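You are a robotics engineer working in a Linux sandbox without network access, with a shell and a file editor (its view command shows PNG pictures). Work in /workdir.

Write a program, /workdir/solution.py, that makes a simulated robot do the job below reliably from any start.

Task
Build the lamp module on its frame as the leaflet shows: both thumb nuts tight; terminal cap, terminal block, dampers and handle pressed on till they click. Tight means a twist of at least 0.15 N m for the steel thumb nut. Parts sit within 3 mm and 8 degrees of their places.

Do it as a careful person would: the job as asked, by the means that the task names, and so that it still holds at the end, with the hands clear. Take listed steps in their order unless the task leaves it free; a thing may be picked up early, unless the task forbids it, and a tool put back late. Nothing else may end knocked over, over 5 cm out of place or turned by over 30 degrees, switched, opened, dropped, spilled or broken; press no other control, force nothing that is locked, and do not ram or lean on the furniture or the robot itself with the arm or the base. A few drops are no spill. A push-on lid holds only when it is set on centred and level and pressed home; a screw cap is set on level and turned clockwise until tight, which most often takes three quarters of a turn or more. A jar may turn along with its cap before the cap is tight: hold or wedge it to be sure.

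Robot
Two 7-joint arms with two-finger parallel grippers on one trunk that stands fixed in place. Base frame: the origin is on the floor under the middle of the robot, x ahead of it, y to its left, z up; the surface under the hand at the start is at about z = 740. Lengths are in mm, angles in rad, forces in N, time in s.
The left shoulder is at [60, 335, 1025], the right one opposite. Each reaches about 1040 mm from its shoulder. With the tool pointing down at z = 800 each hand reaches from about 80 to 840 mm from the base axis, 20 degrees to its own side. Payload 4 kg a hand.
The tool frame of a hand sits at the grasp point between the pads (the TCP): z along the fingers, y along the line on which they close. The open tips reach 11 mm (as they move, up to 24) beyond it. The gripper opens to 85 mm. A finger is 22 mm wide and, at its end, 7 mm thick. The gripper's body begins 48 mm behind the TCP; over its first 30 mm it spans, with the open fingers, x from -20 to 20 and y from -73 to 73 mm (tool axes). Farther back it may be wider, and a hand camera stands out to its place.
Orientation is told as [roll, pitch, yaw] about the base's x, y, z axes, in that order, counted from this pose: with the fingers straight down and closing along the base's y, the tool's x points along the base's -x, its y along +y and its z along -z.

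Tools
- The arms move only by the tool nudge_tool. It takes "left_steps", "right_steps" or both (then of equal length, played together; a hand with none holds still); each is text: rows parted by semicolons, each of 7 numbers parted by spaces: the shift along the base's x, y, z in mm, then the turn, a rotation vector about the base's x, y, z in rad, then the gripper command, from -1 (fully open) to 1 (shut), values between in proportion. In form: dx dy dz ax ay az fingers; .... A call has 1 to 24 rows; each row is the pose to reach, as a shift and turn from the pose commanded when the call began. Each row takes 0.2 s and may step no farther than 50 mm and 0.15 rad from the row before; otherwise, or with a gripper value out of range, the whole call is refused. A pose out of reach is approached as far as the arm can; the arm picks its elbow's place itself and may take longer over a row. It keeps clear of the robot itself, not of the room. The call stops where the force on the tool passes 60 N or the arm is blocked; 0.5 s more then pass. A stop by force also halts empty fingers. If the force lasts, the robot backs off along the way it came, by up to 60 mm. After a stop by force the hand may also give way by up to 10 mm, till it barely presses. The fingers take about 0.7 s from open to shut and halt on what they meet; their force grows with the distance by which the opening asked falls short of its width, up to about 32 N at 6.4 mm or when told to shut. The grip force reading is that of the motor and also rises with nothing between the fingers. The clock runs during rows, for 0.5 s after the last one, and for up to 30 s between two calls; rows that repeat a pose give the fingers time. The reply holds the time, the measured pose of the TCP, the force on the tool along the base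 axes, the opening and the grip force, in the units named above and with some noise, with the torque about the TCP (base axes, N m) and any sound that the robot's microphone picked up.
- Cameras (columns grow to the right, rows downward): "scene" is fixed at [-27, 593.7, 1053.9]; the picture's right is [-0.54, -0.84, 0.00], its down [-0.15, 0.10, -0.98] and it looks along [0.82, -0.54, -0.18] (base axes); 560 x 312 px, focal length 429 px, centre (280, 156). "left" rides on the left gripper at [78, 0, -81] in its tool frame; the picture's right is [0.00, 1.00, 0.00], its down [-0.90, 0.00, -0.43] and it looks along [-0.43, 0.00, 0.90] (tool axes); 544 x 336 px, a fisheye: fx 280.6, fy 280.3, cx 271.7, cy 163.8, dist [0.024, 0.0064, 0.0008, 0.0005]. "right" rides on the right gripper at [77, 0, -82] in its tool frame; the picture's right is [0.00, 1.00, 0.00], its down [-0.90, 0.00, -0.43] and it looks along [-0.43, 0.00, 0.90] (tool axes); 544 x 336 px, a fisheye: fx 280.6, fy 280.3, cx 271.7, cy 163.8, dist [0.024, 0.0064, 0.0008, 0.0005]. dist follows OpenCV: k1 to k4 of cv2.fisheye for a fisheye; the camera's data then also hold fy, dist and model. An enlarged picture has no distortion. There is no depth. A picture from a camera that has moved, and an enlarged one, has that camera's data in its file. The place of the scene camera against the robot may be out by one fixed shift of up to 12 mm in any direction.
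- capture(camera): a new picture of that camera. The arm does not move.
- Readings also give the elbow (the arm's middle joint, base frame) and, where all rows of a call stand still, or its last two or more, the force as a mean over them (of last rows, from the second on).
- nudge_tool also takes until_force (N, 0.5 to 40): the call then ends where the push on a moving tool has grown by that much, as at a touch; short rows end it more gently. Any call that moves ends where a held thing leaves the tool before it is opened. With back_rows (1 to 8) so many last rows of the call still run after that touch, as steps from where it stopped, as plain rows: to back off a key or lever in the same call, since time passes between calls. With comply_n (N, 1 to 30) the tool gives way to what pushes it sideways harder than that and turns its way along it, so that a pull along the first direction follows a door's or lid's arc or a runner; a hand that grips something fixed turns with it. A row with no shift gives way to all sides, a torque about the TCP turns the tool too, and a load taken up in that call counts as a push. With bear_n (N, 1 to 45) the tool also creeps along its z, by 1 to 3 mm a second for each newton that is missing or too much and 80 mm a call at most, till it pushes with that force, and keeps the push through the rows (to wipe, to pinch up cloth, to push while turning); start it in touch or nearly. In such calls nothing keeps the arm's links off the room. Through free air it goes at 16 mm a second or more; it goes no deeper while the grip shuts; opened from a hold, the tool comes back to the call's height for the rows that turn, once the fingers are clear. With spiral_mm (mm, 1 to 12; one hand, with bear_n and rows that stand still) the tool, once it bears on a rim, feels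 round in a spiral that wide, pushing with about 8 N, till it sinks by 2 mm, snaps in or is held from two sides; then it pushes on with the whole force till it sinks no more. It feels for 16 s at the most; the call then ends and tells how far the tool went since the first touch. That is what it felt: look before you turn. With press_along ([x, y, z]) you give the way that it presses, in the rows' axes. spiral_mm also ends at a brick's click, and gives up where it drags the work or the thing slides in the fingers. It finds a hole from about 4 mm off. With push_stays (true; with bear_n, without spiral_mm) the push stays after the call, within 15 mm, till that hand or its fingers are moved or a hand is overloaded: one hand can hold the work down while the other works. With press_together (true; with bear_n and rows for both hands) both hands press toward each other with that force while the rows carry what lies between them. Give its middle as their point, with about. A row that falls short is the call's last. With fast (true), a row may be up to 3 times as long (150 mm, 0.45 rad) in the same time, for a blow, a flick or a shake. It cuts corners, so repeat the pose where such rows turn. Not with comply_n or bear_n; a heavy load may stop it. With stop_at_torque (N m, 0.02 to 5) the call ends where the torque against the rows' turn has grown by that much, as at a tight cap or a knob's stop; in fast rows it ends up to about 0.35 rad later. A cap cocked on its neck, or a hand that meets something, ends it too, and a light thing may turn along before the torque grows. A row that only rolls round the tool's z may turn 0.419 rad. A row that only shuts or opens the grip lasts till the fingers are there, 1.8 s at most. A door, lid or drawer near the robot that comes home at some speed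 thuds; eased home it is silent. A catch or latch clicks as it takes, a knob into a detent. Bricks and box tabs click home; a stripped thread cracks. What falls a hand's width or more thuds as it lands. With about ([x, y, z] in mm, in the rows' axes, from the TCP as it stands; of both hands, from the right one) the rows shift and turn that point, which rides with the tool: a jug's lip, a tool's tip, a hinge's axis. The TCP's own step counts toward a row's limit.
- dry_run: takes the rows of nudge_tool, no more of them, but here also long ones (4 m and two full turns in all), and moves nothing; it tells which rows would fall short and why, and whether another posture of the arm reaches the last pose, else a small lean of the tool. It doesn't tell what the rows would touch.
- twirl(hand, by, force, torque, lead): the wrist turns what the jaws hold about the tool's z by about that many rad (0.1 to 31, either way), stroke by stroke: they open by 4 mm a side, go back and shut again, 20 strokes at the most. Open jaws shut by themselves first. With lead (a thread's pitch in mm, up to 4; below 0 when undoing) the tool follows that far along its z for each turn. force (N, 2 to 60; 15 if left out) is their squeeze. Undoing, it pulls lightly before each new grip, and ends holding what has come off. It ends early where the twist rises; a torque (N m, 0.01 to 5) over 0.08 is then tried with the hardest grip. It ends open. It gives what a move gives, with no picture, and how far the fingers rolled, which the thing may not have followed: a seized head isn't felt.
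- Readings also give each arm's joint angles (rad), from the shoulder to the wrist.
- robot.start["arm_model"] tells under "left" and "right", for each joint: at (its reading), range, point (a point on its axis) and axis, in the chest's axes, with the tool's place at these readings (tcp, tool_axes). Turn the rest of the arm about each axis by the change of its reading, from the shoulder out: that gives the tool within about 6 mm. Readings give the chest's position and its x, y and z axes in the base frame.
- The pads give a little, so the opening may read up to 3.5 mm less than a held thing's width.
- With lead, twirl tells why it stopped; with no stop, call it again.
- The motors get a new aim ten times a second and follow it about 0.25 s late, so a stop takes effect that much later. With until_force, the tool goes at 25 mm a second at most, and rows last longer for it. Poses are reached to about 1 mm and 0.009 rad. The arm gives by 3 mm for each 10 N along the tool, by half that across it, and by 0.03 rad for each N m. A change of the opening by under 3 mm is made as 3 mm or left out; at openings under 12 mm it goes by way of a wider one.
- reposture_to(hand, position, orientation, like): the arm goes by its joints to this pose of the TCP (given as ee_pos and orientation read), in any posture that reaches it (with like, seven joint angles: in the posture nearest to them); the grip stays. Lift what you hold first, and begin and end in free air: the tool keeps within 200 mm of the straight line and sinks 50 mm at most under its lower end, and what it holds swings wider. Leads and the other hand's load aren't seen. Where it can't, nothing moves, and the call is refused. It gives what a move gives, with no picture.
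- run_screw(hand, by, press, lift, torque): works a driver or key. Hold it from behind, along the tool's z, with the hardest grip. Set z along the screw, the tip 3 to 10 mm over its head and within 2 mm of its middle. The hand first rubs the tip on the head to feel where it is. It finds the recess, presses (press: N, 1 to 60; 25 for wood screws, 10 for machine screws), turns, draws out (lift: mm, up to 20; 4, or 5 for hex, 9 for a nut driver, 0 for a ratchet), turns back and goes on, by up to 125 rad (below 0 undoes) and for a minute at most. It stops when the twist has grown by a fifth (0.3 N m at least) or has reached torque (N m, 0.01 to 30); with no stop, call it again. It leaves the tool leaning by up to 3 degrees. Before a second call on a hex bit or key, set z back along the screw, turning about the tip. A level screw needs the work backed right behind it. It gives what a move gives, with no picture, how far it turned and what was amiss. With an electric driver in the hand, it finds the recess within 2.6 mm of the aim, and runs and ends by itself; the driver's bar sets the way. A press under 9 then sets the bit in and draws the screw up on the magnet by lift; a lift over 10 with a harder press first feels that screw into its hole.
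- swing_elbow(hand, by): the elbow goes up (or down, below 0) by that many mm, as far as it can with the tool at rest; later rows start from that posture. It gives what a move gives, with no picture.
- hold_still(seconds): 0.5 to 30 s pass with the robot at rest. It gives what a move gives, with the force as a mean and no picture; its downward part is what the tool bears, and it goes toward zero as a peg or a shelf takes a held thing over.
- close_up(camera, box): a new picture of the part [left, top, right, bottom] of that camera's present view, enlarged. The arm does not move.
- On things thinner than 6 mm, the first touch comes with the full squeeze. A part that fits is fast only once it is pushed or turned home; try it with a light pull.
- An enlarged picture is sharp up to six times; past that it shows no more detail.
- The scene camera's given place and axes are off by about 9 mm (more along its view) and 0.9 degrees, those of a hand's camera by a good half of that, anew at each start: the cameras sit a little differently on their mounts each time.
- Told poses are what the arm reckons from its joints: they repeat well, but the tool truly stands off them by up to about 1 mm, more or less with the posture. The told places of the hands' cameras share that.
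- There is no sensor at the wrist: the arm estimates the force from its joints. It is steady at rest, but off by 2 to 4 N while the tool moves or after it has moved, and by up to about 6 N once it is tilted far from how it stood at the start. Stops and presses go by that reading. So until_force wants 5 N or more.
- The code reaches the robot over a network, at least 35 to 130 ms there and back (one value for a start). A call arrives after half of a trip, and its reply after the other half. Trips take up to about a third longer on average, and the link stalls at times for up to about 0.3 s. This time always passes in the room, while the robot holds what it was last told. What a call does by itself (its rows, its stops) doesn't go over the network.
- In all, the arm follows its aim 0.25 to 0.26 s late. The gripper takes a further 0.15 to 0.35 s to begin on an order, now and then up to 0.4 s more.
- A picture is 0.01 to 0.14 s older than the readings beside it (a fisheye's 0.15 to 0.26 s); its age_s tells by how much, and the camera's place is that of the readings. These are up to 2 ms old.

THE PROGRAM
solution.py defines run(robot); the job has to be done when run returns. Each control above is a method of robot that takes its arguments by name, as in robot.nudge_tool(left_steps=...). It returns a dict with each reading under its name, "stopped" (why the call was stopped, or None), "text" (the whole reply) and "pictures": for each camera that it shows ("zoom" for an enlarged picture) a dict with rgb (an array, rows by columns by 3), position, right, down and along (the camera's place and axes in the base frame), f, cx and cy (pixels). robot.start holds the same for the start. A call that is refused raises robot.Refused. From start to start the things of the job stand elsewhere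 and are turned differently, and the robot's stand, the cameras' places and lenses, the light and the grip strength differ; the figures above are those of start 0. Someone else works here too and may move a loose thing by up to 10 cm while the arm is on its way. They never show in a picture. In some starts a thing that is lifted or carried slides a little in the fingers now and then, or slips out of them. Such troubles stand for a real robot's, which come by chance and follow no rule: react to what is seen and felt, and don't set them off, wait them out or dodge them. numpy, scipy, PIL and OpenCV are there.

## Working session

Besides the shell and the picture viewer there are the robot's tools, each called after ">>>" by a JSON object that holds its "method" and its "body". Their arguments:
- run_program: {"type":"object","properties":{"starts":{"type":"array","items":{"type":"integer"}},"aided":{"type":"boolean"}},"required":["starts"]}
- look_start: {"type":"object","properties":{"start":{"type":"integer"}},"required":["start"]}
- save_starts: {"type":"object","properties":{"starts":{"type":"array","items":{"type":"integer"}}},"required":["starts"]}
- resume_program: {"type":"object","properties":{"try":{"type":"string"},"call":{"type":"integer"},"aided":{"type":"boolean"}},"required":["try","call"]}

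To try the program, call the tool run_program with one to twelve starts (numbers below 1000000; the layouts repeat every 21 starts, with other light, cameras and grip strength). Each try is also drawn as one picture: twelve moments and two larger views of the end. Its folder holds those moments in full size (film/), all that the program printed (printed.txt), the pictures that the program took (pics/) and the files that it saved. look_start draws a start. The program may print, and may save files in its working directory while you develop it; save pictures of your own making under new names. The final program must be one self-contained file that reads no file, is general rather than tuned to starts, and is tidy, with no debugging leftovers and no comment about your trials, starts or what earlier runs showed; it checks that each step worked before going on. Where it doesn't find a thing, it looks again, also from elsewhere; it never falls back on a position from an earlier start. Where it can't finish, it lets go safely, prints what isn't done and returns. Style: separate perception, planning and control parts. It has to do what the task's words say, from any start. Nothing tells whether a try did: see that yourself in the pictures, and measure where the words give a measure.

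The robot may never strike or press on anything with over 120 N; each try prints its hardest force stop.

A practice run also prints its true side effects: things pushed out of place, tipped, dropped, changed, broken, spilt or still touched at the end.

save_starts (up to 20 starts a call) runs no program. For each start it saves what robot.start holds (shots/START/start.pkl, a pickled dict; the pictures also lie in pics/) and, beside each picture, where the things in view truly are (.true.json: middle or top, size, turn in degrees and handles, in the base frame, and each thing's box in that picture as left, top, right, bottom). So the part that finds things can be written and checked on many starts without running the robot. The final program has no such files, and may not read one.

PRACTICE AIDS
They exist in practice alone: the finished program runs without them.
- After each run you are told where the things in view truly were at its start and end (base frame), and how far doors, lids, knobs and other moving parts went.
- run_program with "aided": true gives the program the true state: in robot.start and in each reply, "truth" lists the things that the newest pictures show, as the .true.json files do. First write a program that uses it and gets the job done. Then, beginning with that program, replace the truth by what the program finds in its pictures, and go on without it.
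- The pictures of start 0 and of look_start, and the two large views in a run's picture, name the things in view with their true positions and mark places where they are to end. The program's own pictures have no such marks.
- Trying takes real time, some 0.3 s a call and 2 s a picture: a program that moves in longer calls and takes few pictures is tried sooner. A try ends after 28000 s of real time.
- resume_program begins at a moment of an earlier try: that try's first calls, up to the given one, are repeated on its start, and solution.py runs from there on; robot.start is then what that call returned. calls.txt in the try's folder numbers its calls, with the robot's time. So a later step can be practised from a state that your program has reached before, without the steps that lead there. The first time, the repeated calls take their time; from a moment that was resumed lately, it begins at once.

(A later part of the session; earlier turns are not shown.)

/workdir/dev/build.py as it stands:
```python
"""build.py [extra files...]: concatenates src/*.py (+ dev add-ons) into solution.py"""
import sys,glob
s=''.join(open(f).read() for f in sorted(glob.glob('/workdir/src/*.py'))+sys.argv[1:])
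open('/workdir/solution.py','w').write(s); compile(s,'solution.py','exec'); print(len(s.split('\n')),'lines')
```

>>> {"method": "run_program", "body": {"starts": [71,72,73,75,76,78,81,83,84,86,88,92], "aided": true}}

```text
start 71: the program ran to its end; ended at 1087 s after 498 calls; force stops 0; side effects: none; picture: runs/034_start71/film.png
truly, at the start (base frame, mm): lamp frame middle [741.0, 73.0, 759.0], turned -114.0 degrees; front glass middle [586.0, 152.0, 745.0], turned -120.0 degrees; vent screen middle [742.0, -170.0, 762.0], turned 1.0 degrees; vent screen middle [743.0, -205.0, 762.0], turned 1.0 degrees; reflector lamp middle [702.0, 220.0, 768.0], turned -108.0 degrees; clamp plate middle [750.0, 363.0, 747.0], turned -99.0 degrees; air duct middle [744.0, -243.0, 764.0], turned 1.0 degrees; hour counter card middle [745.0, -280.0, 762.0], turned 1.0 degrees; steel thumb nut middle [551.0, 271.0, 755.0], turned -114.0 degrees; blue damper middle [522.0, -3.0, 748.0], turned -75.0 degrees; steel thumb nut middle [684.0, 385.0, 755.0], turned -84.0 degrees; blue damper middle [631.0, -126.0, 748.0], turned -121.0 degrees; terminal cap middle [803.0, 265.0, 748.0], turned -127.0 degrees; terminal block middle [630.0, -33.0, 752.0], turned -67.0 degrees; lamp handle middle [628.0, -192.0, 759.0], turned -86.0 degrees; slotted parts holder middle [744.0, -225.0, 748.0], turned -89.0 degrees
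truly, at the end (base frame, mm): lamp frame middle [712.0, 68.0, 759.0], turned -95.0 degrees; front glass middle [713.0, 72.0, 751.0], turned 176.0 degrees; vent screen middle [748.0, 69.0, 760.0], turned -94.0 degrees; vent screen middle [677.0, 75.0, 760.0], turned -95.0 degrees; reflector lamp middle [713.0, 72.0, 788.0], turned -5.0 degrees; clamp plate middle [712.0, 72.0, 774.0], turned 85.0 degrees; air duct middle [744.0, -243.0, 764.0], turned 1.0 degrees; hour counter card middle [745.0, -280.0, 762.0], turned 1.0 degrees; steel thumb nut middle [716.0, 110.0, 784.0], turned 158.0 degrees; blue damper middle [522.0, -3.0, 748.0], turned -75.0 degrees; steel thumb nut middle [709.0, 34.0, 784.0], turned -147.0 degrees; blue damper middle [631.0, -126.0, 748.0], turned -121.0 degrees; terminal cap middle [803.0, 265.0, 748.0], turned -127.0 degrees; terminal block middle [630.0, -33.0, 752.0], turned -67.0 degrees; lamp handle middle [628.0, -192.0, 759.0], turned -86.0 degrees; slotted parts holder middle [744.0, -225.0, 748.0], turned -89.0 degrees
The lamp module is built.

start 72: the program ran to its end; ended at 1130 s after 557 calls; force stops 0; side effects: none; picture: runs/034_start72/film.png
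truly, at the start (base frame, mm): lamp frame middle [680.0, 38.0, 759.0], turned -63.0 degrees; front glass middle [548.0, 205.0, 745.0], turned -74.0 degrees; vent screen middle [742.0, -174.0, 762.0], turned 0.0 degrees; vent screen middle [742.0, -209.0, 762.0], turned 0.0 degrees; reflector lamp middle [744.0, 204.0, 768.0], turned -95.0 degrees; clamp plate middle [796.0, 357.0, 747.0], turned -108.0 degrees; air duct middle [741.0, -247.0, 764.0], turned 0.0 degrees; hour counter card middle [741.0, -284.0, 762.0], turned 0.0 degrees; steel thumb nut middle [579.0, 273.0, 755.0], turned -91.0 degrees; blue damper middle [563.0, -88.0, 748.0], turned -92.0 degrees; steel thumb nut middle [690.0, 338.0, 755.0], turned -68.0 degrees; blue damper middle [605.0, -196.0, 748.0], turned -82.0 degrees; terminal cap middle [822.0, 230.0, 748.0], turned -82.0 degrees; terminal block middle [676.0, -131.0, 752.0], turned -97.0 degrees; lamp handle middle [603.0, -256.0, 759.0], turned -96.0 degrees; slotted parts holder middle [742.0, -229.0, 748.0], turned -90.0 degrees
truly, at the end (base frame, mm): lamp frame middle [669.0, 46.0, 759.0], turned -80.0 degrees; front glass middle [669.0, 50.0, 751.0], turned -170.0 degrees; vent screen middle [703.0, 56.0, 760.0], turned -81.0 degrees; vent screen middle [634.0, 43.0, 760.0], turned -80.0 degrees; reflector lamp middle [669.0, 49.0, 788.0], turned -80.0 degrees; clamp plate middle [669.0, 49.0, 774.0], turned 100.0 degrees; air duct middle [742.0, -247.0, 764.0], turned 0.0 degrees; hour counter card middle [741.0, -284.0, 762.0], turned 0.0 degrees; steel thumb nut middle [662.0, 87.0, 784.0], turned -158.0 degrees; blue damper middle [563.0, -88.0, 748.0], turned -92.0 degrees; steel thumb nut middle [675.0, 12.0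, 784.0], turned -130.0 degrees; blue damper middle [605.0, -196.0, 748.0], turned -82.0 degrees; terminal cap middle [822.0, 230.0, 748.0], turned -82.0 degrees; terminal block middle [676.0, -131.0, 752.0], turned -97.0 degrees; lamp handle middle [603.0, -256.0, 759.0], turned -96.0 degrees; slotted parts holder middle [742.0, -229.0, 748.0], turned -91.0 degrees
Trouble: the fingers did not close on the front glass.
The lamp module is built.

start 73: the program ran to its end; ended at 997 s after 447 calls; force stops 0; side effects: none; picture: runs/034_start73/film.png
truly, at the start (base frame, mm): lamp frame middle [668.0, 26.0, 759.0], turned -114.0 degrees; front glass middle [564.0, 192.0, 745.0], turned -63.0 degrees; vent screen middle [751.0, -125.0, 762.0], turned 24.0 degrees; vent screen middle [766.0, -156.0, 762.0], turned 24.0 degrees; reflector lamp middle [796.0, 173.0, 768.0], turned -102.0 degrees; clamp plate middle [707.0, 299.0, 747.0], turned -100.0 degrees; air duct middle [781.0, -191.0, 764.0], turned 24.0 degrees; hour counter card middle [797.0, -225.0, 762.0], turned 24.0 degrees; steel thumb nut middle [672.0, 153.0, 755.0], turned -99.0 degrees; blue damper middle [544.0, -29.0, 748.0], turned -65.0 degrees; steel thumb nut middle [606.0, 276.0, 755.0], turned -125.0 degrees; blue damper middle [558.0, -116.0, 748.0], turned -107.0 degrees; terminal cap middle [705.0, 205.0, 748.0], turned -82.0 degrees; terminal block middle [677.0, -128.0, 752.0], turned -94.0 degrees; lamp handle middle [651.0, -260.0, 759.0], turned -110.0 degrees
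truly, at the end (base frame, mm): lamp frame middle [663.0, 21.0, 759.0], turned -95.0 degrees; front glass middle [664.0, 25.0, 751.0], turned -95.0 degrees; vent screen middle [628.0, 29.0, 760.0], turned 85.0 degrees; vent screen middle [699.0, 22.0, 760.0], turned 85.0 degrees; reflector lamp middle [664.0, 25.0, 788.0], turned -95.0 degrees; clamp plate middle [663.0, 26.0, 774.0], turned -96.0 degrees; air duct middle [782.0, -191.0, 764.0], turned 24.0 degrees; hour counter card middle [797.0, -225.0, 762.0], turned 24.0 degrees; steel thumb nut middle [660.0, -13.0, 784.0], turned -173.0 degrees; blue damper middle [544.0, -29.0, 748.0], turned -65.0 degrees; steel thumb nut middle [667.0, 63.0, 784.0], turned 125.0 degrees; blue damper middle [558.0, -116.0, 748.0], turned -107.0 degrees; terminal cap middle [705.0, 205.0, 748.0], turned -82.0 degrees; terminal block middle [677.0, -128.0, 752.0], turned -94.0 degrees; lamp handle middle [651.0, -260.0, 759.0], turned -110.0 degrees; slotted parts holder middle [774.0, -175.0, 748.0], turned -66.0 degrees
The lamp module is built.

start 75: the program ran to its end; ended at 962 s after 432 calls; force stops 0; side effects: none; picture: runs/034_start75/film.png
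truly, at the start (base frame, mm): lamp frame middle [677.0, 60.0, 759.0], turned -111.0 degrees; front glass middle [604.0, 202.0, 745.0], turned -100.0 degrees; vent screen middle [772.0, -178.0, 762.0], turned 2.0 degrees; vent screen middle [773.0, -213.0, 762.0], turned 2.0 degrees; reflector lamp middle [699.0, 223.0, 768.0], turned -101.0 degrees; clamp plate middle [730.0, 331.0, 747.0], turned -95.0 degrees; air duct middle [775.0, -251.0, 764.0], turned 2.0 degrees; hour counter card middle [776.0, -288.0, 762.0], turned 2.0 degrees; steel thumb nut middle [538.0, 238.0, 755.0], turned -89.0 degrees; blue damper middle [664.0, -168.0, 748.0], turned -120.0 degrees; steel thumb nut middle [596.0, 263.0, 755.0], turned -110.0 degrees; blue damper middle [566.0, -161.0, 748.0], turned -93.0 degrees; terminal cap middle [802.0, 240.0, 748.0], turned -121.0 degrees; terminal block middle [723.0, -110.0, 752.0], turned -77.0 degrees; lamp handle middle [550.0, -111.0, 759.0], turned -59.0 degrees; slotted parts holder middle [774.0, -233.0, 748.0], turned -88.0 degrees
truly, at the end (base frame, mm): lamp frame middle [665.0, 56.0, 759.0], turned -97.0 degrees; front glass middle [666.0, 59.0, 751.0], turned -97.0 degrees; vent screen middle [701.0, 55.0, 760.0], turned -97.0 degrees; vent screen middle [630.0, 63.0, 760.0], turned -97.0 degrees; reflector lamp middle [666.0, 59.0, 788.0], turned -8.0 degrees; clamp plate middle [665.0, 59.0, 774.0], turned -98.0 degrees; air duct middle [774.0, -250.0, 764.0], turned 2.0 degrees; hour counter card middle [776.0, -287.0, 762.0], turned 2.0 degrees; steel thumb nut middle [670.0, 97.0, 784.0], turned 176.0 degrees; blue damper middle [664.0, -168.0, 748.0], turned -120.0 degrees; steel thumb nut middle [661.0,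 22.0, 784.0], turned -176.0 degrees; blue damper middle [566.0, -161.0, 748.0], turned -93.0 degrees; terminal cap middle [802.0, 240.0, 748.0], turned -121.0 degrees; terminal block middle [723.0, -110.0, 752.0], turned -77.0 degrees; lamp handle middle [550.0, -111.0, 759.0], turned -59.0 degrees; slotted parts holder middle [774.0, -232.0, 748.0], turned -88.0 degrees
The lamp module is built.

start 76: the program ran to its end; ended at 1216 s after 586 calls; force stops 0; side effects: none; picture: runs/034_start76/film.png
truly, at the start (base frame, mm): lamp frame middle [745.0, 73.0, 759.0], turned -116.0 degrees; front glass middle [640.0, 216.0, 745.0], turned -78.0 degrees; vent screen middle [757.0, -83.0, 762.0], turned -6.0 degrees; vent screen middle [753.0, -118.0, 762.0], turned -6.0 degrees; reflector lamp middle [702.0, 222.0, 768.0], turned -88.0 degrees; clamp plate middle [765.0, 348.0, 747.0], turned -102.0 degrees; air duct middle [749.0, -155.0, 764.0], turned -6.0 degrees; hour counter card middle [745.0, -192.0, 762.0], turned -6.0 degrees; steel thumb nut middle [555.0, 257.0, 755.0], turned -91.0 degrees; blue damper middle [611.0, 17.0, 748.0], turned -117.0 degrees; steel thumb nut middle [644.0, 316.0, 755.0], turned -82.0 degrees; blue damper middle [612.0, -156.0, 748.0], turned -104.0 degrees; terminal cap middle [765.0, 233.0, 748.0], turned -120.0 degrees; terminal block middle [552.0, -110.0, 752.0], turned -53.0 degrees; lamp handle middle [548.0, -161.0, 759.0], turned -96.0 degrees; slotted parts holder middle [751.0, -137.0, 748.0], turned -96.0 degrees
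truly, at the end (base frame, mm): lamp frame middle [715.0, 68.0, 759.0], turned -98.0 degrees; front glass middle [715.0, 72.0, 751.0], turned -97.0 degrees; vent screen middle [751.0, 67.0, 760.0], turned -98.0 degrees; vent screen middle [680.0, 76.0, 760.0], turned -98.0 degrees; reflector lamp middle [715.0, 72.0, 788.0], turned -97.0 degrees; clamp plate middle [715.0, 73.0, 774.0], turned 82.0 degrees; air duct middle [749.0, -155.0, 764.0], turned -7.0 degrees; hour counter card middle [745.0, -192.0, 762.0], turned -7.0 degrees; steel thumb nut middle [720.0, 110.0, 784.0], turned 126.0 degrees; blue damper middle [611.0, 17.0, 748.0], turned -117.0 degrees; steel thumb nut middle [710.0, 34.0, 784.0], turned -89.0 degrees; blue damper middle [612.0, -156.0, 748.0], turned -104.0 degrees; terminal cap middle [765.0, 233.0, 748.0], turned -120.0 degrees; terminal block middle [552.0, -110.0, 752.0], turned -53.0 degrees; lamp handle middle [548.0, -161.0, 759.0], turned -96.0 degrees; slotted parts holder middle [752.0, -137.0, 748.0], turned -97.0 degrees
Trouble: the lamp is not where it was.
The lamp module is built.

start 78: the program ran to its end; ended at 1212 s after 587 calls; force stops 0; side effects: none; picture: runs/034_start78/film.png
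truly, at the start (base frame, mm): lamp frame middle [728.0, 59.0, 759.0], turned -59.0 degrees; front glass middle [608.0, 157.0, 745.0], turned -116.0 degrees; vent screen middle [751.0, -148.0, 762.0], turned 4.0 degrees; vent screen middle [754.0, -183.0, 762.0], turned 4.0 degrees; reflector lamp middle [752.0, 203.0, 768.0], turned -83.0 degrees; clamp plate middle [824.0, 321.0, 747.0], turned -111.0 degrees; air duct middle [757.0, -221.0, 764.0], turned 4.0 degrees; hour counter card middle [759.0, -258.0, 762.0], turned 4.0 degrees; steel thumb nut middle [529.0, 209.0, 755.0], turned -121.0 degrees; blue damper middle [569.0, 20.0, 748.0], turned -57.0 degrees; steel thumb nut middle [728.0, 381.0, 755.0], turned -117.0 degrees; blue damper middle [555.0, -122.0, 748.0], turned -101.0 degrees; terminal cap middle [698.0, 253.0, 748.0], turned -106.0 degrees; terminal block middle [799.0, -80.0, 752.0], turned -107.0 degrees; lamp handle middle [555.0, -215.0, 759.0], turned -110.0 degrees; slotted parts holder middle [755.0, -203.0, 748.0], turned -86.0 degrees
truly, at the end (base frame, mm): lamp frame middle [703.0, 38.0, 759.0], turned -77.0 degrees; front glass middle [703.0, 42.0, 751.0], turned -167.0 degrees; vent screen middle [737.0, 49.0, 760.0], turned -77.0 degrees; vent screen middle [668.0, 34.0, 760.0], turned -77.0 degrees; reflector lamp middle [703.0, 41.0, 788.0], turned -77.0 degrees; clamp plate middle [702.0, 42.0, 774.0], turned 102.0 degrees; air duct middle [757.0, -221.0, 764.0], turned 4.0 degrees; hour counter card middle [759.0, -258.0, 762.0], turned 4.0 degrees; steel thumb nut middle [711.0, 5.0, 784.0], turned -164.0 degrees; blue damper middle [569.0, 20.0, 748.0], turned -57.0 degrees; steel thumb nut middle [694.0, 79.0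, 784.0], turned 179.0 degrees; blue damper middle [555.0, -122.0, 748.0], turned -101.0 degrees; terminal cap middle [698.0, 253.0, 748.0], turned -106.0 degrees; lamp handle middle [555.0, -215.0, 759.0], turned -110.0 degrees; slotted parts holder middle [755.0, -203.0, 748.0], turned -86.0 degrees
Trouble: the left hand was stopped: stopped in row 4 (left hand): the held thing left the tool; the commanded pose is now the measured one.
The lamp module is built.

start 81: the program ran to its end; ended at 1153 s after 550 calls; force stops 0; side effects: none; picture: runs/034_start81/film.png
truly, at the start (base frame, mm): lamp frame middle [658.0, 27.0, 759.0], turned -74.0 degrees; front glass middle [615.0, 191.0, 745.0], turned -55.0 degrees; vent screen middle [770.0, -110.0, 762.0], turned -8.0 degrees; vent screen middle [765.0, -144.0, 762.0], turned -8.0 degrees; reflector lamp middle [804.0, 99.0, 768.0], turned -78.0 degrees; clamp plate middle [746.0, 285.0, 747.0], turned -99.0 degrees; air duct middle [760.0, -182.0, 764.0], turned -8.0 degrees; hour counter card middle [755.0, -219.0, 762.0], turned -8.0 degrees; steel thumb nut middle [610.0, 275.0, 755.0], turned -66.0 degrees; blue damper middle [555.0, 9.0, 748.0], turned -84.0 degrees; steel thumb nut middle [673.0, 342.0, 755.0], turned -73.0 degrees; blue damper middle [578.0, -116.0, 748.0], turned -86.0 degrees; terminal cap middle [724.0, 190.0, 748.0], turned -121.0 degrees; terminal block middle [800.0, -46.0, 752.0], turned -127.0 degrees; lamp handle middle [631.0, -240.0, 759.0], turned -113.0 degrees; slotted parts holder middle [762.0, -164.0, 748.0], turned -98.0 degrees
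truly, at the end (base frame, mm): lamp frame middle [660.0, 36.0, 759.0], turned -93.0 degrees; front glass middle [660.0, 39.0, 751.0], turned -92.0 degrees; vent screen middle [695.0, 38.0, 760.0], turned -92.0 degrees; vent screen middle [625.0, 41.0, 760.0], turned -93.0 degrees; reflector lamp middle [660.0, 40.0, 788.0], turned 177.0 degrees; clamp plate middle [661.0, 39.0, 774.0], turned -93.0 degrees; air duct middle [760.0, -182.0, 764.0], turned -8.0 degrees; hour counter card middle [755.0, -218.0, 762.0], turned -8.0 degrees; steel thumb nut middle [658.0, 2.0, 784.0], turned -136.0 degrees; blue damper middle [555.0, 9.0, 748.0], turned -84.0 degrees; steel thumb nut middle [662.0, 78.0, 784.0], turned -160.0 degrees; blue damper middle [578.0, -116.0, 748.0], turned -86.0 degrees; terminal cap middle [724.0, 190.0, 748.0], turned -121.0 degrees; terminal block middle [800.0, -46.0, 752.0], turned -127.0 degrees; lamp handle middle [631.0, -240.0, 759.0], turned -113.0 degrees; slotted parts holder middle [762.0, -164.0, 748.0], turned -98.0 degrees
Trouble: the left hand was stopped: stopped in row 5 (left hand): the held thing left the tool; the commanded pose is now the measured one.
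The lamp module is built.

start 83: the program ran to its end; ended at 966 s after 435 calls; force stops 0; side effects: none; picture: runs/034_start83/film.png
truly, at the start (base frame, mm): lamp frame middle [699.0, 68.0, 759.0], turned -92.0 degrees; front glass middle [615.0, 147.0, 745.0], turned -104.0 degrees; vent screen middle [775.0, -158.0, 762.0], turned -4.0 degrees; vent screen middle [772.0, -193.0, 762.0], turned -4.0 degrees; reflector lamp middle [739.0, 220.0, 768.0], turned -112.0 degrees; clamp plate middle [801.0, 347.0, 747.0], turned -95.0 degrees; air duct middle [769.0, -231.0, 764.0], turned -4.0 degrees; hour counter card middle [767.0, -268.0, 762.0], turned -4.0 degrees; steel thumb nut middle [719.0, 315.0, 755.0], turned -67.0 degrees; blue damper middle [712.0, -57.0, 748.0], turned -119.0 degrees; steel thumb nut middle [551.0, 319.0, 755.0], turned -65.0 degrees; blue damper middle [541.0, -81.0, 748.0], turned -84.0 degrees; terminal cap middle [826.0, 266.0, 748.0], turned -104.0 degrees; terminal block middle [587.0, -65.0, 752.0], turned -101.0 degrees; lamp handle middle [539.0, -133.0, 759.0], turned -116.0 degrees; slotted parts holder middle [771.0, -213.0, 748.0], turned -94.0 degrees
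truly, at the end (base frame, mm): lamp frame middle [688.0, 51.0, 759.0], turned -103.0 degrees; front glass middle [689.0, 54.0, 751.0], turned -103.0 degrees; vent screen middle [723.0, 46.0, 760.0], turned -102.0 degrees; vent screen middle [654.0, 62.0, 760.0], turned -103.0 degrees; reflector lamp middle [688.0, 54.0, 788.0], turned -103.0 degrees; clamp plate middle [689.0, 54.0, 774.0], turned 77.0 degrees; air duct middle [769.0, -231.0, 764.0], turned -4.0 degrees; hour counter card middle [767.0, -268.0, 762.0], turned -4.0 degrees; steel thumb nut middle [697.0, 91.0, 784.0], turned -161.0 degrees; blue damper middle [712.0, -57.0, 748.0], turned -119.0 degrees; steel thumb nut middle [680.0, 17.0, 784.0], turned -137.0 degrees; blue damper middle [541.0, -81.0, 748.0], turned -84.0 degrees; terminal cap middle [826.0, 266.0, 748.0], turned -104.0 degrees; terminal block middle [587.0, -65.0, 752.0], turned -101.0 degrees; lamp handle middle [539.0, -133.0, 759.0], turned -116.0 degrees; slotted parts holder middle [771.0, -213.0, 748.0], turned -94.0 degrees
The lamp module is built.

start 84: the program ran to its end; ended at 999 s after 441 calls; force stops 0; side effects: none; picture: runs/034_start84/film.png
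truly, at the start (base frame, mm): lamp frame middle [716.0, 59.0, 759.0], turned -100.0 degrees; front glass middle [590.0, 194.0, 745.0], turned -60.0 degrees; vent screen middle [732.0, -183.0, 762.0], turned 7.0 degrees; vent screen middle [736.0, -218.0, 762.0], turned 7.0 degrees; reflector lamp middle [688.0, 227.0, 768.0], turned -103.0 degrees; clamp plate middle [792.0, 351.0, 747.0], turned -57.0 degrees; air duct middle [740.0, -256.0, 764.0], turned 7.0 degrees; hour counter card middle [745.0, -292.0, 762.0], turned 7.0 degrees; steel thumb nut middle [537.0, 168.0, 755.0], turned -117.0 degrees; blue damper middle [576.0, -91.0, 748.0], turned -83.0 degrees; steel thumb nut middle [712.0, 386.0, 755.0], turned -94.0 degrees; blue damper middle [633.0, -126.0, 748.0], turned -124.0 degrees; terminal cap middle [845.0, 162.0, 748.0], turned -98.0 degrees; terminal block middle [803.0, -67.0, 752.0], turned -56.0 degrees; lamp handle middle [557.0, -155.0, 759.0], turned -74.0 degrees; slotted parts holder middle [738.0, -238.0, 748.0], turned -83.0 degrees
truly, at the end (base frame, mm): lamp frame middle [685.0, 56.0, 759.0], turned -99.0 degrees; front glass middle [685.0, 60.0, 751.0], turned -99.0 degrees; vent screen middle [720.0, 54.0, 760.0], turned -99.0 degrees; vent screen middle [650.0, 65.0, 760.0], turned -99.0 degrees; reflector lamp middle [685.0, 60.0, 788.0], turned -9.0 degrees; clamp plate middle [685.0, 61.0, 774.0], turned -99.0 degrees; air duct middle [741.0, -256.0, 764.0], turned 7.0 degrees; hour counter card middle [745.0, -292.0, 762.0], turned 7.0 degrees; steel thumb nut middle [679.0, 22.0, 784.0], turned 172.0 degrees; blue damper middle [576.0, -91.0, 748.0], turned -83.0 degrees; steel thumb nut middle [691.0, 98.0,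 784.0], turned 168.0 degrees; blue damper middle [633.0, -126.0, 748.0], turned -124.0 degrees; terminal cap middle [845.0, 162.0, 748.0], turned -98.0 degrees; terminal block middle [803.0, -67.0, 752.0], turned -56.0 degrees; lamp handle middle [557.0, -155.0, 759.0], turned -74.0 degrees; slotted parts holder middle [738.0, -238.0, 748.0], turned -83.0 degrees
The lamp module is built.

start 86: the program ran to its end; ended at 983 s after 439 calls; force stops 0; side effects: none; picture: runs/034_start86/film.png
truly, at the start (base frame, mm): lamp frame middle [729.0, 22.0, 759.0], turned -98.0 degrees; front glass middle [621.0, 175.0, 745.0], turned -100.0 degrees; vent screen middle [748.0, -180.0, 762.0], turned -6.0 degrees; vent screen middle [744.0, -215.0, 762.0], turned -6.0 degrees; reflector lamp middle [605.0, 84.0, 768.0], turned -80.0 degrees; clamp plate middle [764.0, 310.0, 747.0], turned -111.0 degrees; air duct middle [741.0, -253.0, 764.0], turned -6.0 degrees; hour counter card middle [737.0, -289.0, 762.0], turned -6.0 degrees; steel thumb nut middle [644.0, 270.0, 755.0], turned -101.0 degrees; blue damper middle [543.0, -41.0, 748.0], turned -74.0 degrees; steel thumb nut middle [597.0, 374.0, 755.0], turned -67.0 degrees; blue damper middle [577.0, -93.0, 748.0], turned -108.0 degrees; terminal cap middle [689.0, 167.0, 748.0], turned -94.0 degrees; terminal block middle [621.0, -22.0, 752.0], turned -98.0 degrees; lamp handle middle [656.0, -195.0, 759.0], turned -66.0 degrees; slotted parts holder middle [742.0, -235.0, 748.0], turned -96.0 degrees
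truly, at the end (base frame, mm): lamp frame middle [702.0, 32.0, 759.0], turned -98.0 degrees; front glass middle [702.0, 35.0, 751.0], turned -8.0 degrees; vent screen middle [737.0, 30.0, 760.0], turned -98.0 degrees; vent screen middle [667.0, 40.0, 760.0], turned -98.0 degrees; reflector lamp middle [702.0, 35.0, 788.0], turned -98.0 degrees; clamp plate middle [702.0, 36.0, 774.0], turned 82.0 degrees; air duct middle [740.0, -252.0, 764.0], turned -6.0 degrees; hour counter card middle [737.0, -289.0, 762.0], turned -6.0 degrees; steel thumb nut middle [707.0, 73.0, 784.0], turned 167.0 degrees; blue damper middle [543.0, -41.0, 748.0], turned -74.0 degrees; steel thumb nut middle [697.0, -3.0, 784.0], turned -132.0 degrees; blue damper middle [577.0, -93.0, 748.0], turned -108.0 degrees; terminal cap middle [689.0, 167.0, 748.0], turned -94.0 degrees; terminal block middle [621.0, -22.0, 752.0], turned -98.0 degrees; lamp handle middle [656.0, -195.0, 759.0], turned -66.0 degrees; slotted parts holder middle [742.0, -235.0, 748.0], turned -96.0 degrees
The lamp module is built.

start 88: the program ran to its end; ended at 1001 s after 457 calls; force stops 0; side effects: none; picture: runs/034_start88/film.png
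truly, at the start (base frame, mm): lamp frame middle [725.0, 67.0, 759.0], turned -72.0 degrees; front glass middle [561.0, 106.0, 745.0], turned -98.0 degrees; vent screen middle [762.0, -116.0, 762.0], turned -9.0 degrees; vent screen middle [756.0, -151.0, 762.0], turned -9.0 degrees; reflector lamp middle [716.0, 209.0, 768.0], turned -94.0 degrees; clamp plate middle [750.0, 319.0, 747.0], turned -71.0 degrees; air duct middle [750.0, -188.0, 764.0], turned -9.0 degrees; hour counter card middle [744.0, -225.0, 762.0], turned -9.0 degrees; steel thumb nut middle [567.0, 221.0, 755.0], turned -124.0 degrees; blue damper middle [614.0, -74.0, 748.0], turned -76.0 degrees; steel thumb nut middle [532.0, 314.0, 755.0], turned -88.0 degrees; blue damper middle [605.0, -198.0, 748.0], turned -106.0 degrees; terminal cap middle [836.0, 217.0, 748.0], turned -123.0 degrees; terminal block middle [556.0, -5.0, 752.0], turned -62.0 degrees; lamp handle middle [537.0, -139.0, 759.0], turned -58.0 degrees; slotted parts holder middle [753.0, -170.0, 748.0], turned -99.0 degrees
truly, at the end (base frame, mm): lamp frame middle [699.0, 48.0, 759.0], turned -89.0 degrees; front glass middle [699.0, 51.0, 751.0], turned -89.0 degrees; vent screen middle [735.0, 52.0, 760.0], turned -89.0 degrees; vent screen middle [663.0, 51.0, 760.0], turned -89.0 degrees; reflector lamp middle [699.0, 51.0, 788.0], turned 0.0 degrees; clamp plate middle [699.0, 52.0, 774.0], turned -90.0 degrees; air duct middle [750.0, -188.0, 764.0], turned -9.0 degrees; hour counter card middle [744.0, -224.0, 762.0], turned -9.0 degrees; steel thumb nut middle [699.0, 13.0, 784.0], turned 161.0 degrees; blue damper middle [614.0, -74.0, 748.0], turned -76.0 degrees; steel thumb nut middle [698.0, 89.0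, 784.0], turned -174.0 degrees; blue damper middle [605.0, -198.0, 748.0], turned -106.0 degrees; terminal cap middle [836.0, 217.0, 748.0], turned -123.0 degrees; terminal block middle [556.0, -5.0, 752.0], turned -62.0 degrees; lamp handle middle [537.0, -139.0, 759.0], turned -58.0 degrees; slotted parts holder middle [753.0, -170.0, 748.0], turned -99.0 degrees
The lamp module is built.

start 92: the program ran to its end; ended at 1064 s after 477 calls; force stops 0; side effects: none; picture: runs/034_start92/film.png
truly, at the start (base frame, mm): lamp frame middle [741.0, 73.0, 759.0], turned -114.0 degrees; front glass middle [586.0, 152.0, 745.0], turned -120.0 degrees; vent screen middle [742.0, -170.0, 762.0], turned 1.0 degrees; vent screen middle [743.0, -205.0, 762.0], turned 1.0 degrees; reflector lamp middle [702.0, 220.0, 768.0], turned -108.0 degrees; clamp plate middle [750.0, 363.0, 747.0], turned -99.0 degrees; air duct middle [744.0, -243.0, 764.0], turned 1.0 degrees; hour counter card middle [745.0, -280.0, 762.0], turned 1.0 degrees; steel thumb nut middle [551.0, 271.0, 755.0], turned -114.0 degrees; blue damper middle [522.0, -3.0, 748.0], turned -75.0 degrees; steel thumb nut middle [684.0, 385.0, 755.0], turned -84.0 degrees; blue damper middle [631.0, -126.0, 748.0], turned -121.0 degrees; terminal cap middle [803.0, 265.0, 748.0], turned -127.0 degrees; terminal block middle [630.0, -33.0, 752.0], turned -67.0 degrees; lamp handle middle [628.0, -192.0, 759.0], turned -86.0 degrees; slotted parts holder middle [744.0, -225.0, 748.0], turned -89.0 degrees
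truly, at the end (base frame, mm): lamp frame middle [712.0, 68.0, 759.0], turned -95.0 degrees; front glass middle [712.0, 71.0, 751.0], turned 175.0 degrees; vent screen middle [748.0, 68.0, 760.0], turned -95.0 degrees; vent screen middle [677.0, 75.0, 760.0], turned -95.0 degrees; reflector lamp middle [712.0, 71.0, 788.0], turned -5.0 degrees; clamp plate middle [712.0, 72.0, 774.0], turned 85.0 degrees; air duct middle [744.0, -243.0, 764.0], turned 1.0 degrees; hour counter card middle [745.0, -280.0, 762.0], turned 1.0 degrees; steel thumb nut middle [715.0, 110.0, 784.0], turned 155.0 degrees; blue damper middle [522.0, -3.0, 748.0], turned -75.0 degrees; steel thumb nut middle [709.0, 34.0, 784.0], turned -133.0 degrees; blue damper middle [631.0, -126.0, 748.0], turned -121.0 degrees; terminal cap middle [803.0, 265.0, 748.0], turned -127.0 degrees; terminal block middle [630.0, -33.0, 752.0], turned -67.0 degrees; lamp handle middle [628.0, -192.0, 759.0], turned -86.0 degrees; slotted parts holder middle [744.0, -225.0, 748.0], turned -89.0 degrees
The lamp module is built.
```

```bash
cd /workdir; python3 dev/build.py; python3 dev/nuts.py 034_; grep -h -c . runs/034*/printed.txt | tr '\n' ' '
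```

```text
2201 lines
034_start71 total 2155.0 z 784.0 81 80 81 74 88 80 80 81 75 80 81 80 75
034_start71 total 2220.0 z 784.0 46 44 45 45 45 44 32 1 1 1 0S 0S 1S
034_start71 total 88.0 z 784.0 72 13 2 1 0S 0S 0S
034_start72 total 2076.0 z 784.0 81 74 86 81 80 80 77 81 80 81 75 86 81
034_start72 total 2233.0 z 784.0 76 81 80 80 73 59 14 1 1 2 0S 0S 0S
034_start72 total 160.0 z 784.0 80 63 16 1 0S 0S 0S
034_start73 total 2221.0 z 784.0 80 79 77 81 80 80 76 80 81 80 80 81 80
034_start73 total 2216.0 z 784.0 80 80 74 80 51 16 1 1 1 1 -1S 0S 0S
034_start73 total 42.0 z 784.0 40 1 1 1 -1 0S 0S 0S
034_start75 total 2131.0 z 784.0 81 80 81 73 81 80 80 74 82 81 80 73 86
034_start75 total 2217.0 z 784.0 74 80 80 80 75 80 54 16 1 1 0S 0S 0S
034_start75 total 114.0 z 784.0 -1 80 35 1 0S 0S 0S -1
034_start76 total 2294.0 z 783.0 80 80 74 81 80 81 73 80 80 80 75 81 80
034_start76 total 2161.0 z 784.0 45 45 45 44 45 44 45 22 -1S -1 1 0S 1S
034_start76 total 1.0 z 784.0 -1 1 1 0S 0S 0S
034_start78 total 2156.0 z 784.0 75 80 80 80 74 80 81 80 75 80 80 81 74
034_start78 total 2216.0 z 784.0 45 46 43 46 44 21 1 1 1 1 0S 0S 0S
034_start78 total 86.0 z 784.0 66 19 1 0S 0S 0S
034_start81 total 2074.0 z 784.0 81 80 80 80 76 80 80 81 75 81 81 81 79
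034_start81 total 2242.0 z 784.0 80 74 81 80 60 22 2 1 1 1 0S 0S 1S
034_start81 total 176.0 z 784.0 81 77 17 1 0S 0S 1S -1
034_start83 total 2148.0 z 784.0 80 81 73 81 80 81 74 87 81 80 81 76 80
034_start83 total 2218.0 z 784.0 80 73 87 80 80 79 79 48 12 1 0S 0S 0S
034_start83 total 93.0 z 784.0 59 33 1 0S 0S 0S
034_start84 total 2218.0 z 784.0 80 81 81 73 81 81 80 73 87 80 81 80 75
034_start84 total 2208.0 z 784.0 80 74 81 80 80 74 57 12 1 1 0S 0S 0S
034_start84 total 30.0 z 784.0 29 1 1 0S -1 0S 0S
034_start86 total 2156.0 z 784.0 81 80 75 86 81 81 80 75 80 80 80 75 80
034_start86 total 2218.0 z 784.0 81 74 81 80 80 74 81 51 17 2 1S 0S 0S
034_start86 total 86.0 z 784.0 52 33 1 0S 0S 0S
034_start88 total 2134.0 z 784.0 76 81 80 80 73 82 80 80 74 81 80 81 73
034_start88 total 2220.0 z 784.0 46 44 46 45 45 44 41 4 1 1 0S 0S 0S
034_start88 total 112.0 z 784.0 79 32 1 0S 0S 0S
034_start92 total 2233.0 z 784.0 81 80 76 81 81 80 74 82 80 80 79 81 81
034_start92 total 2204.0 z 784.0 45 45 45 44 46 44 43 22 1 0S 0S -1 0S
034_start92 total 12.0 z 784.0 11 1 0S 0S 0S
1 2 1 1 2 2 2 1 1 1 1 1 
```

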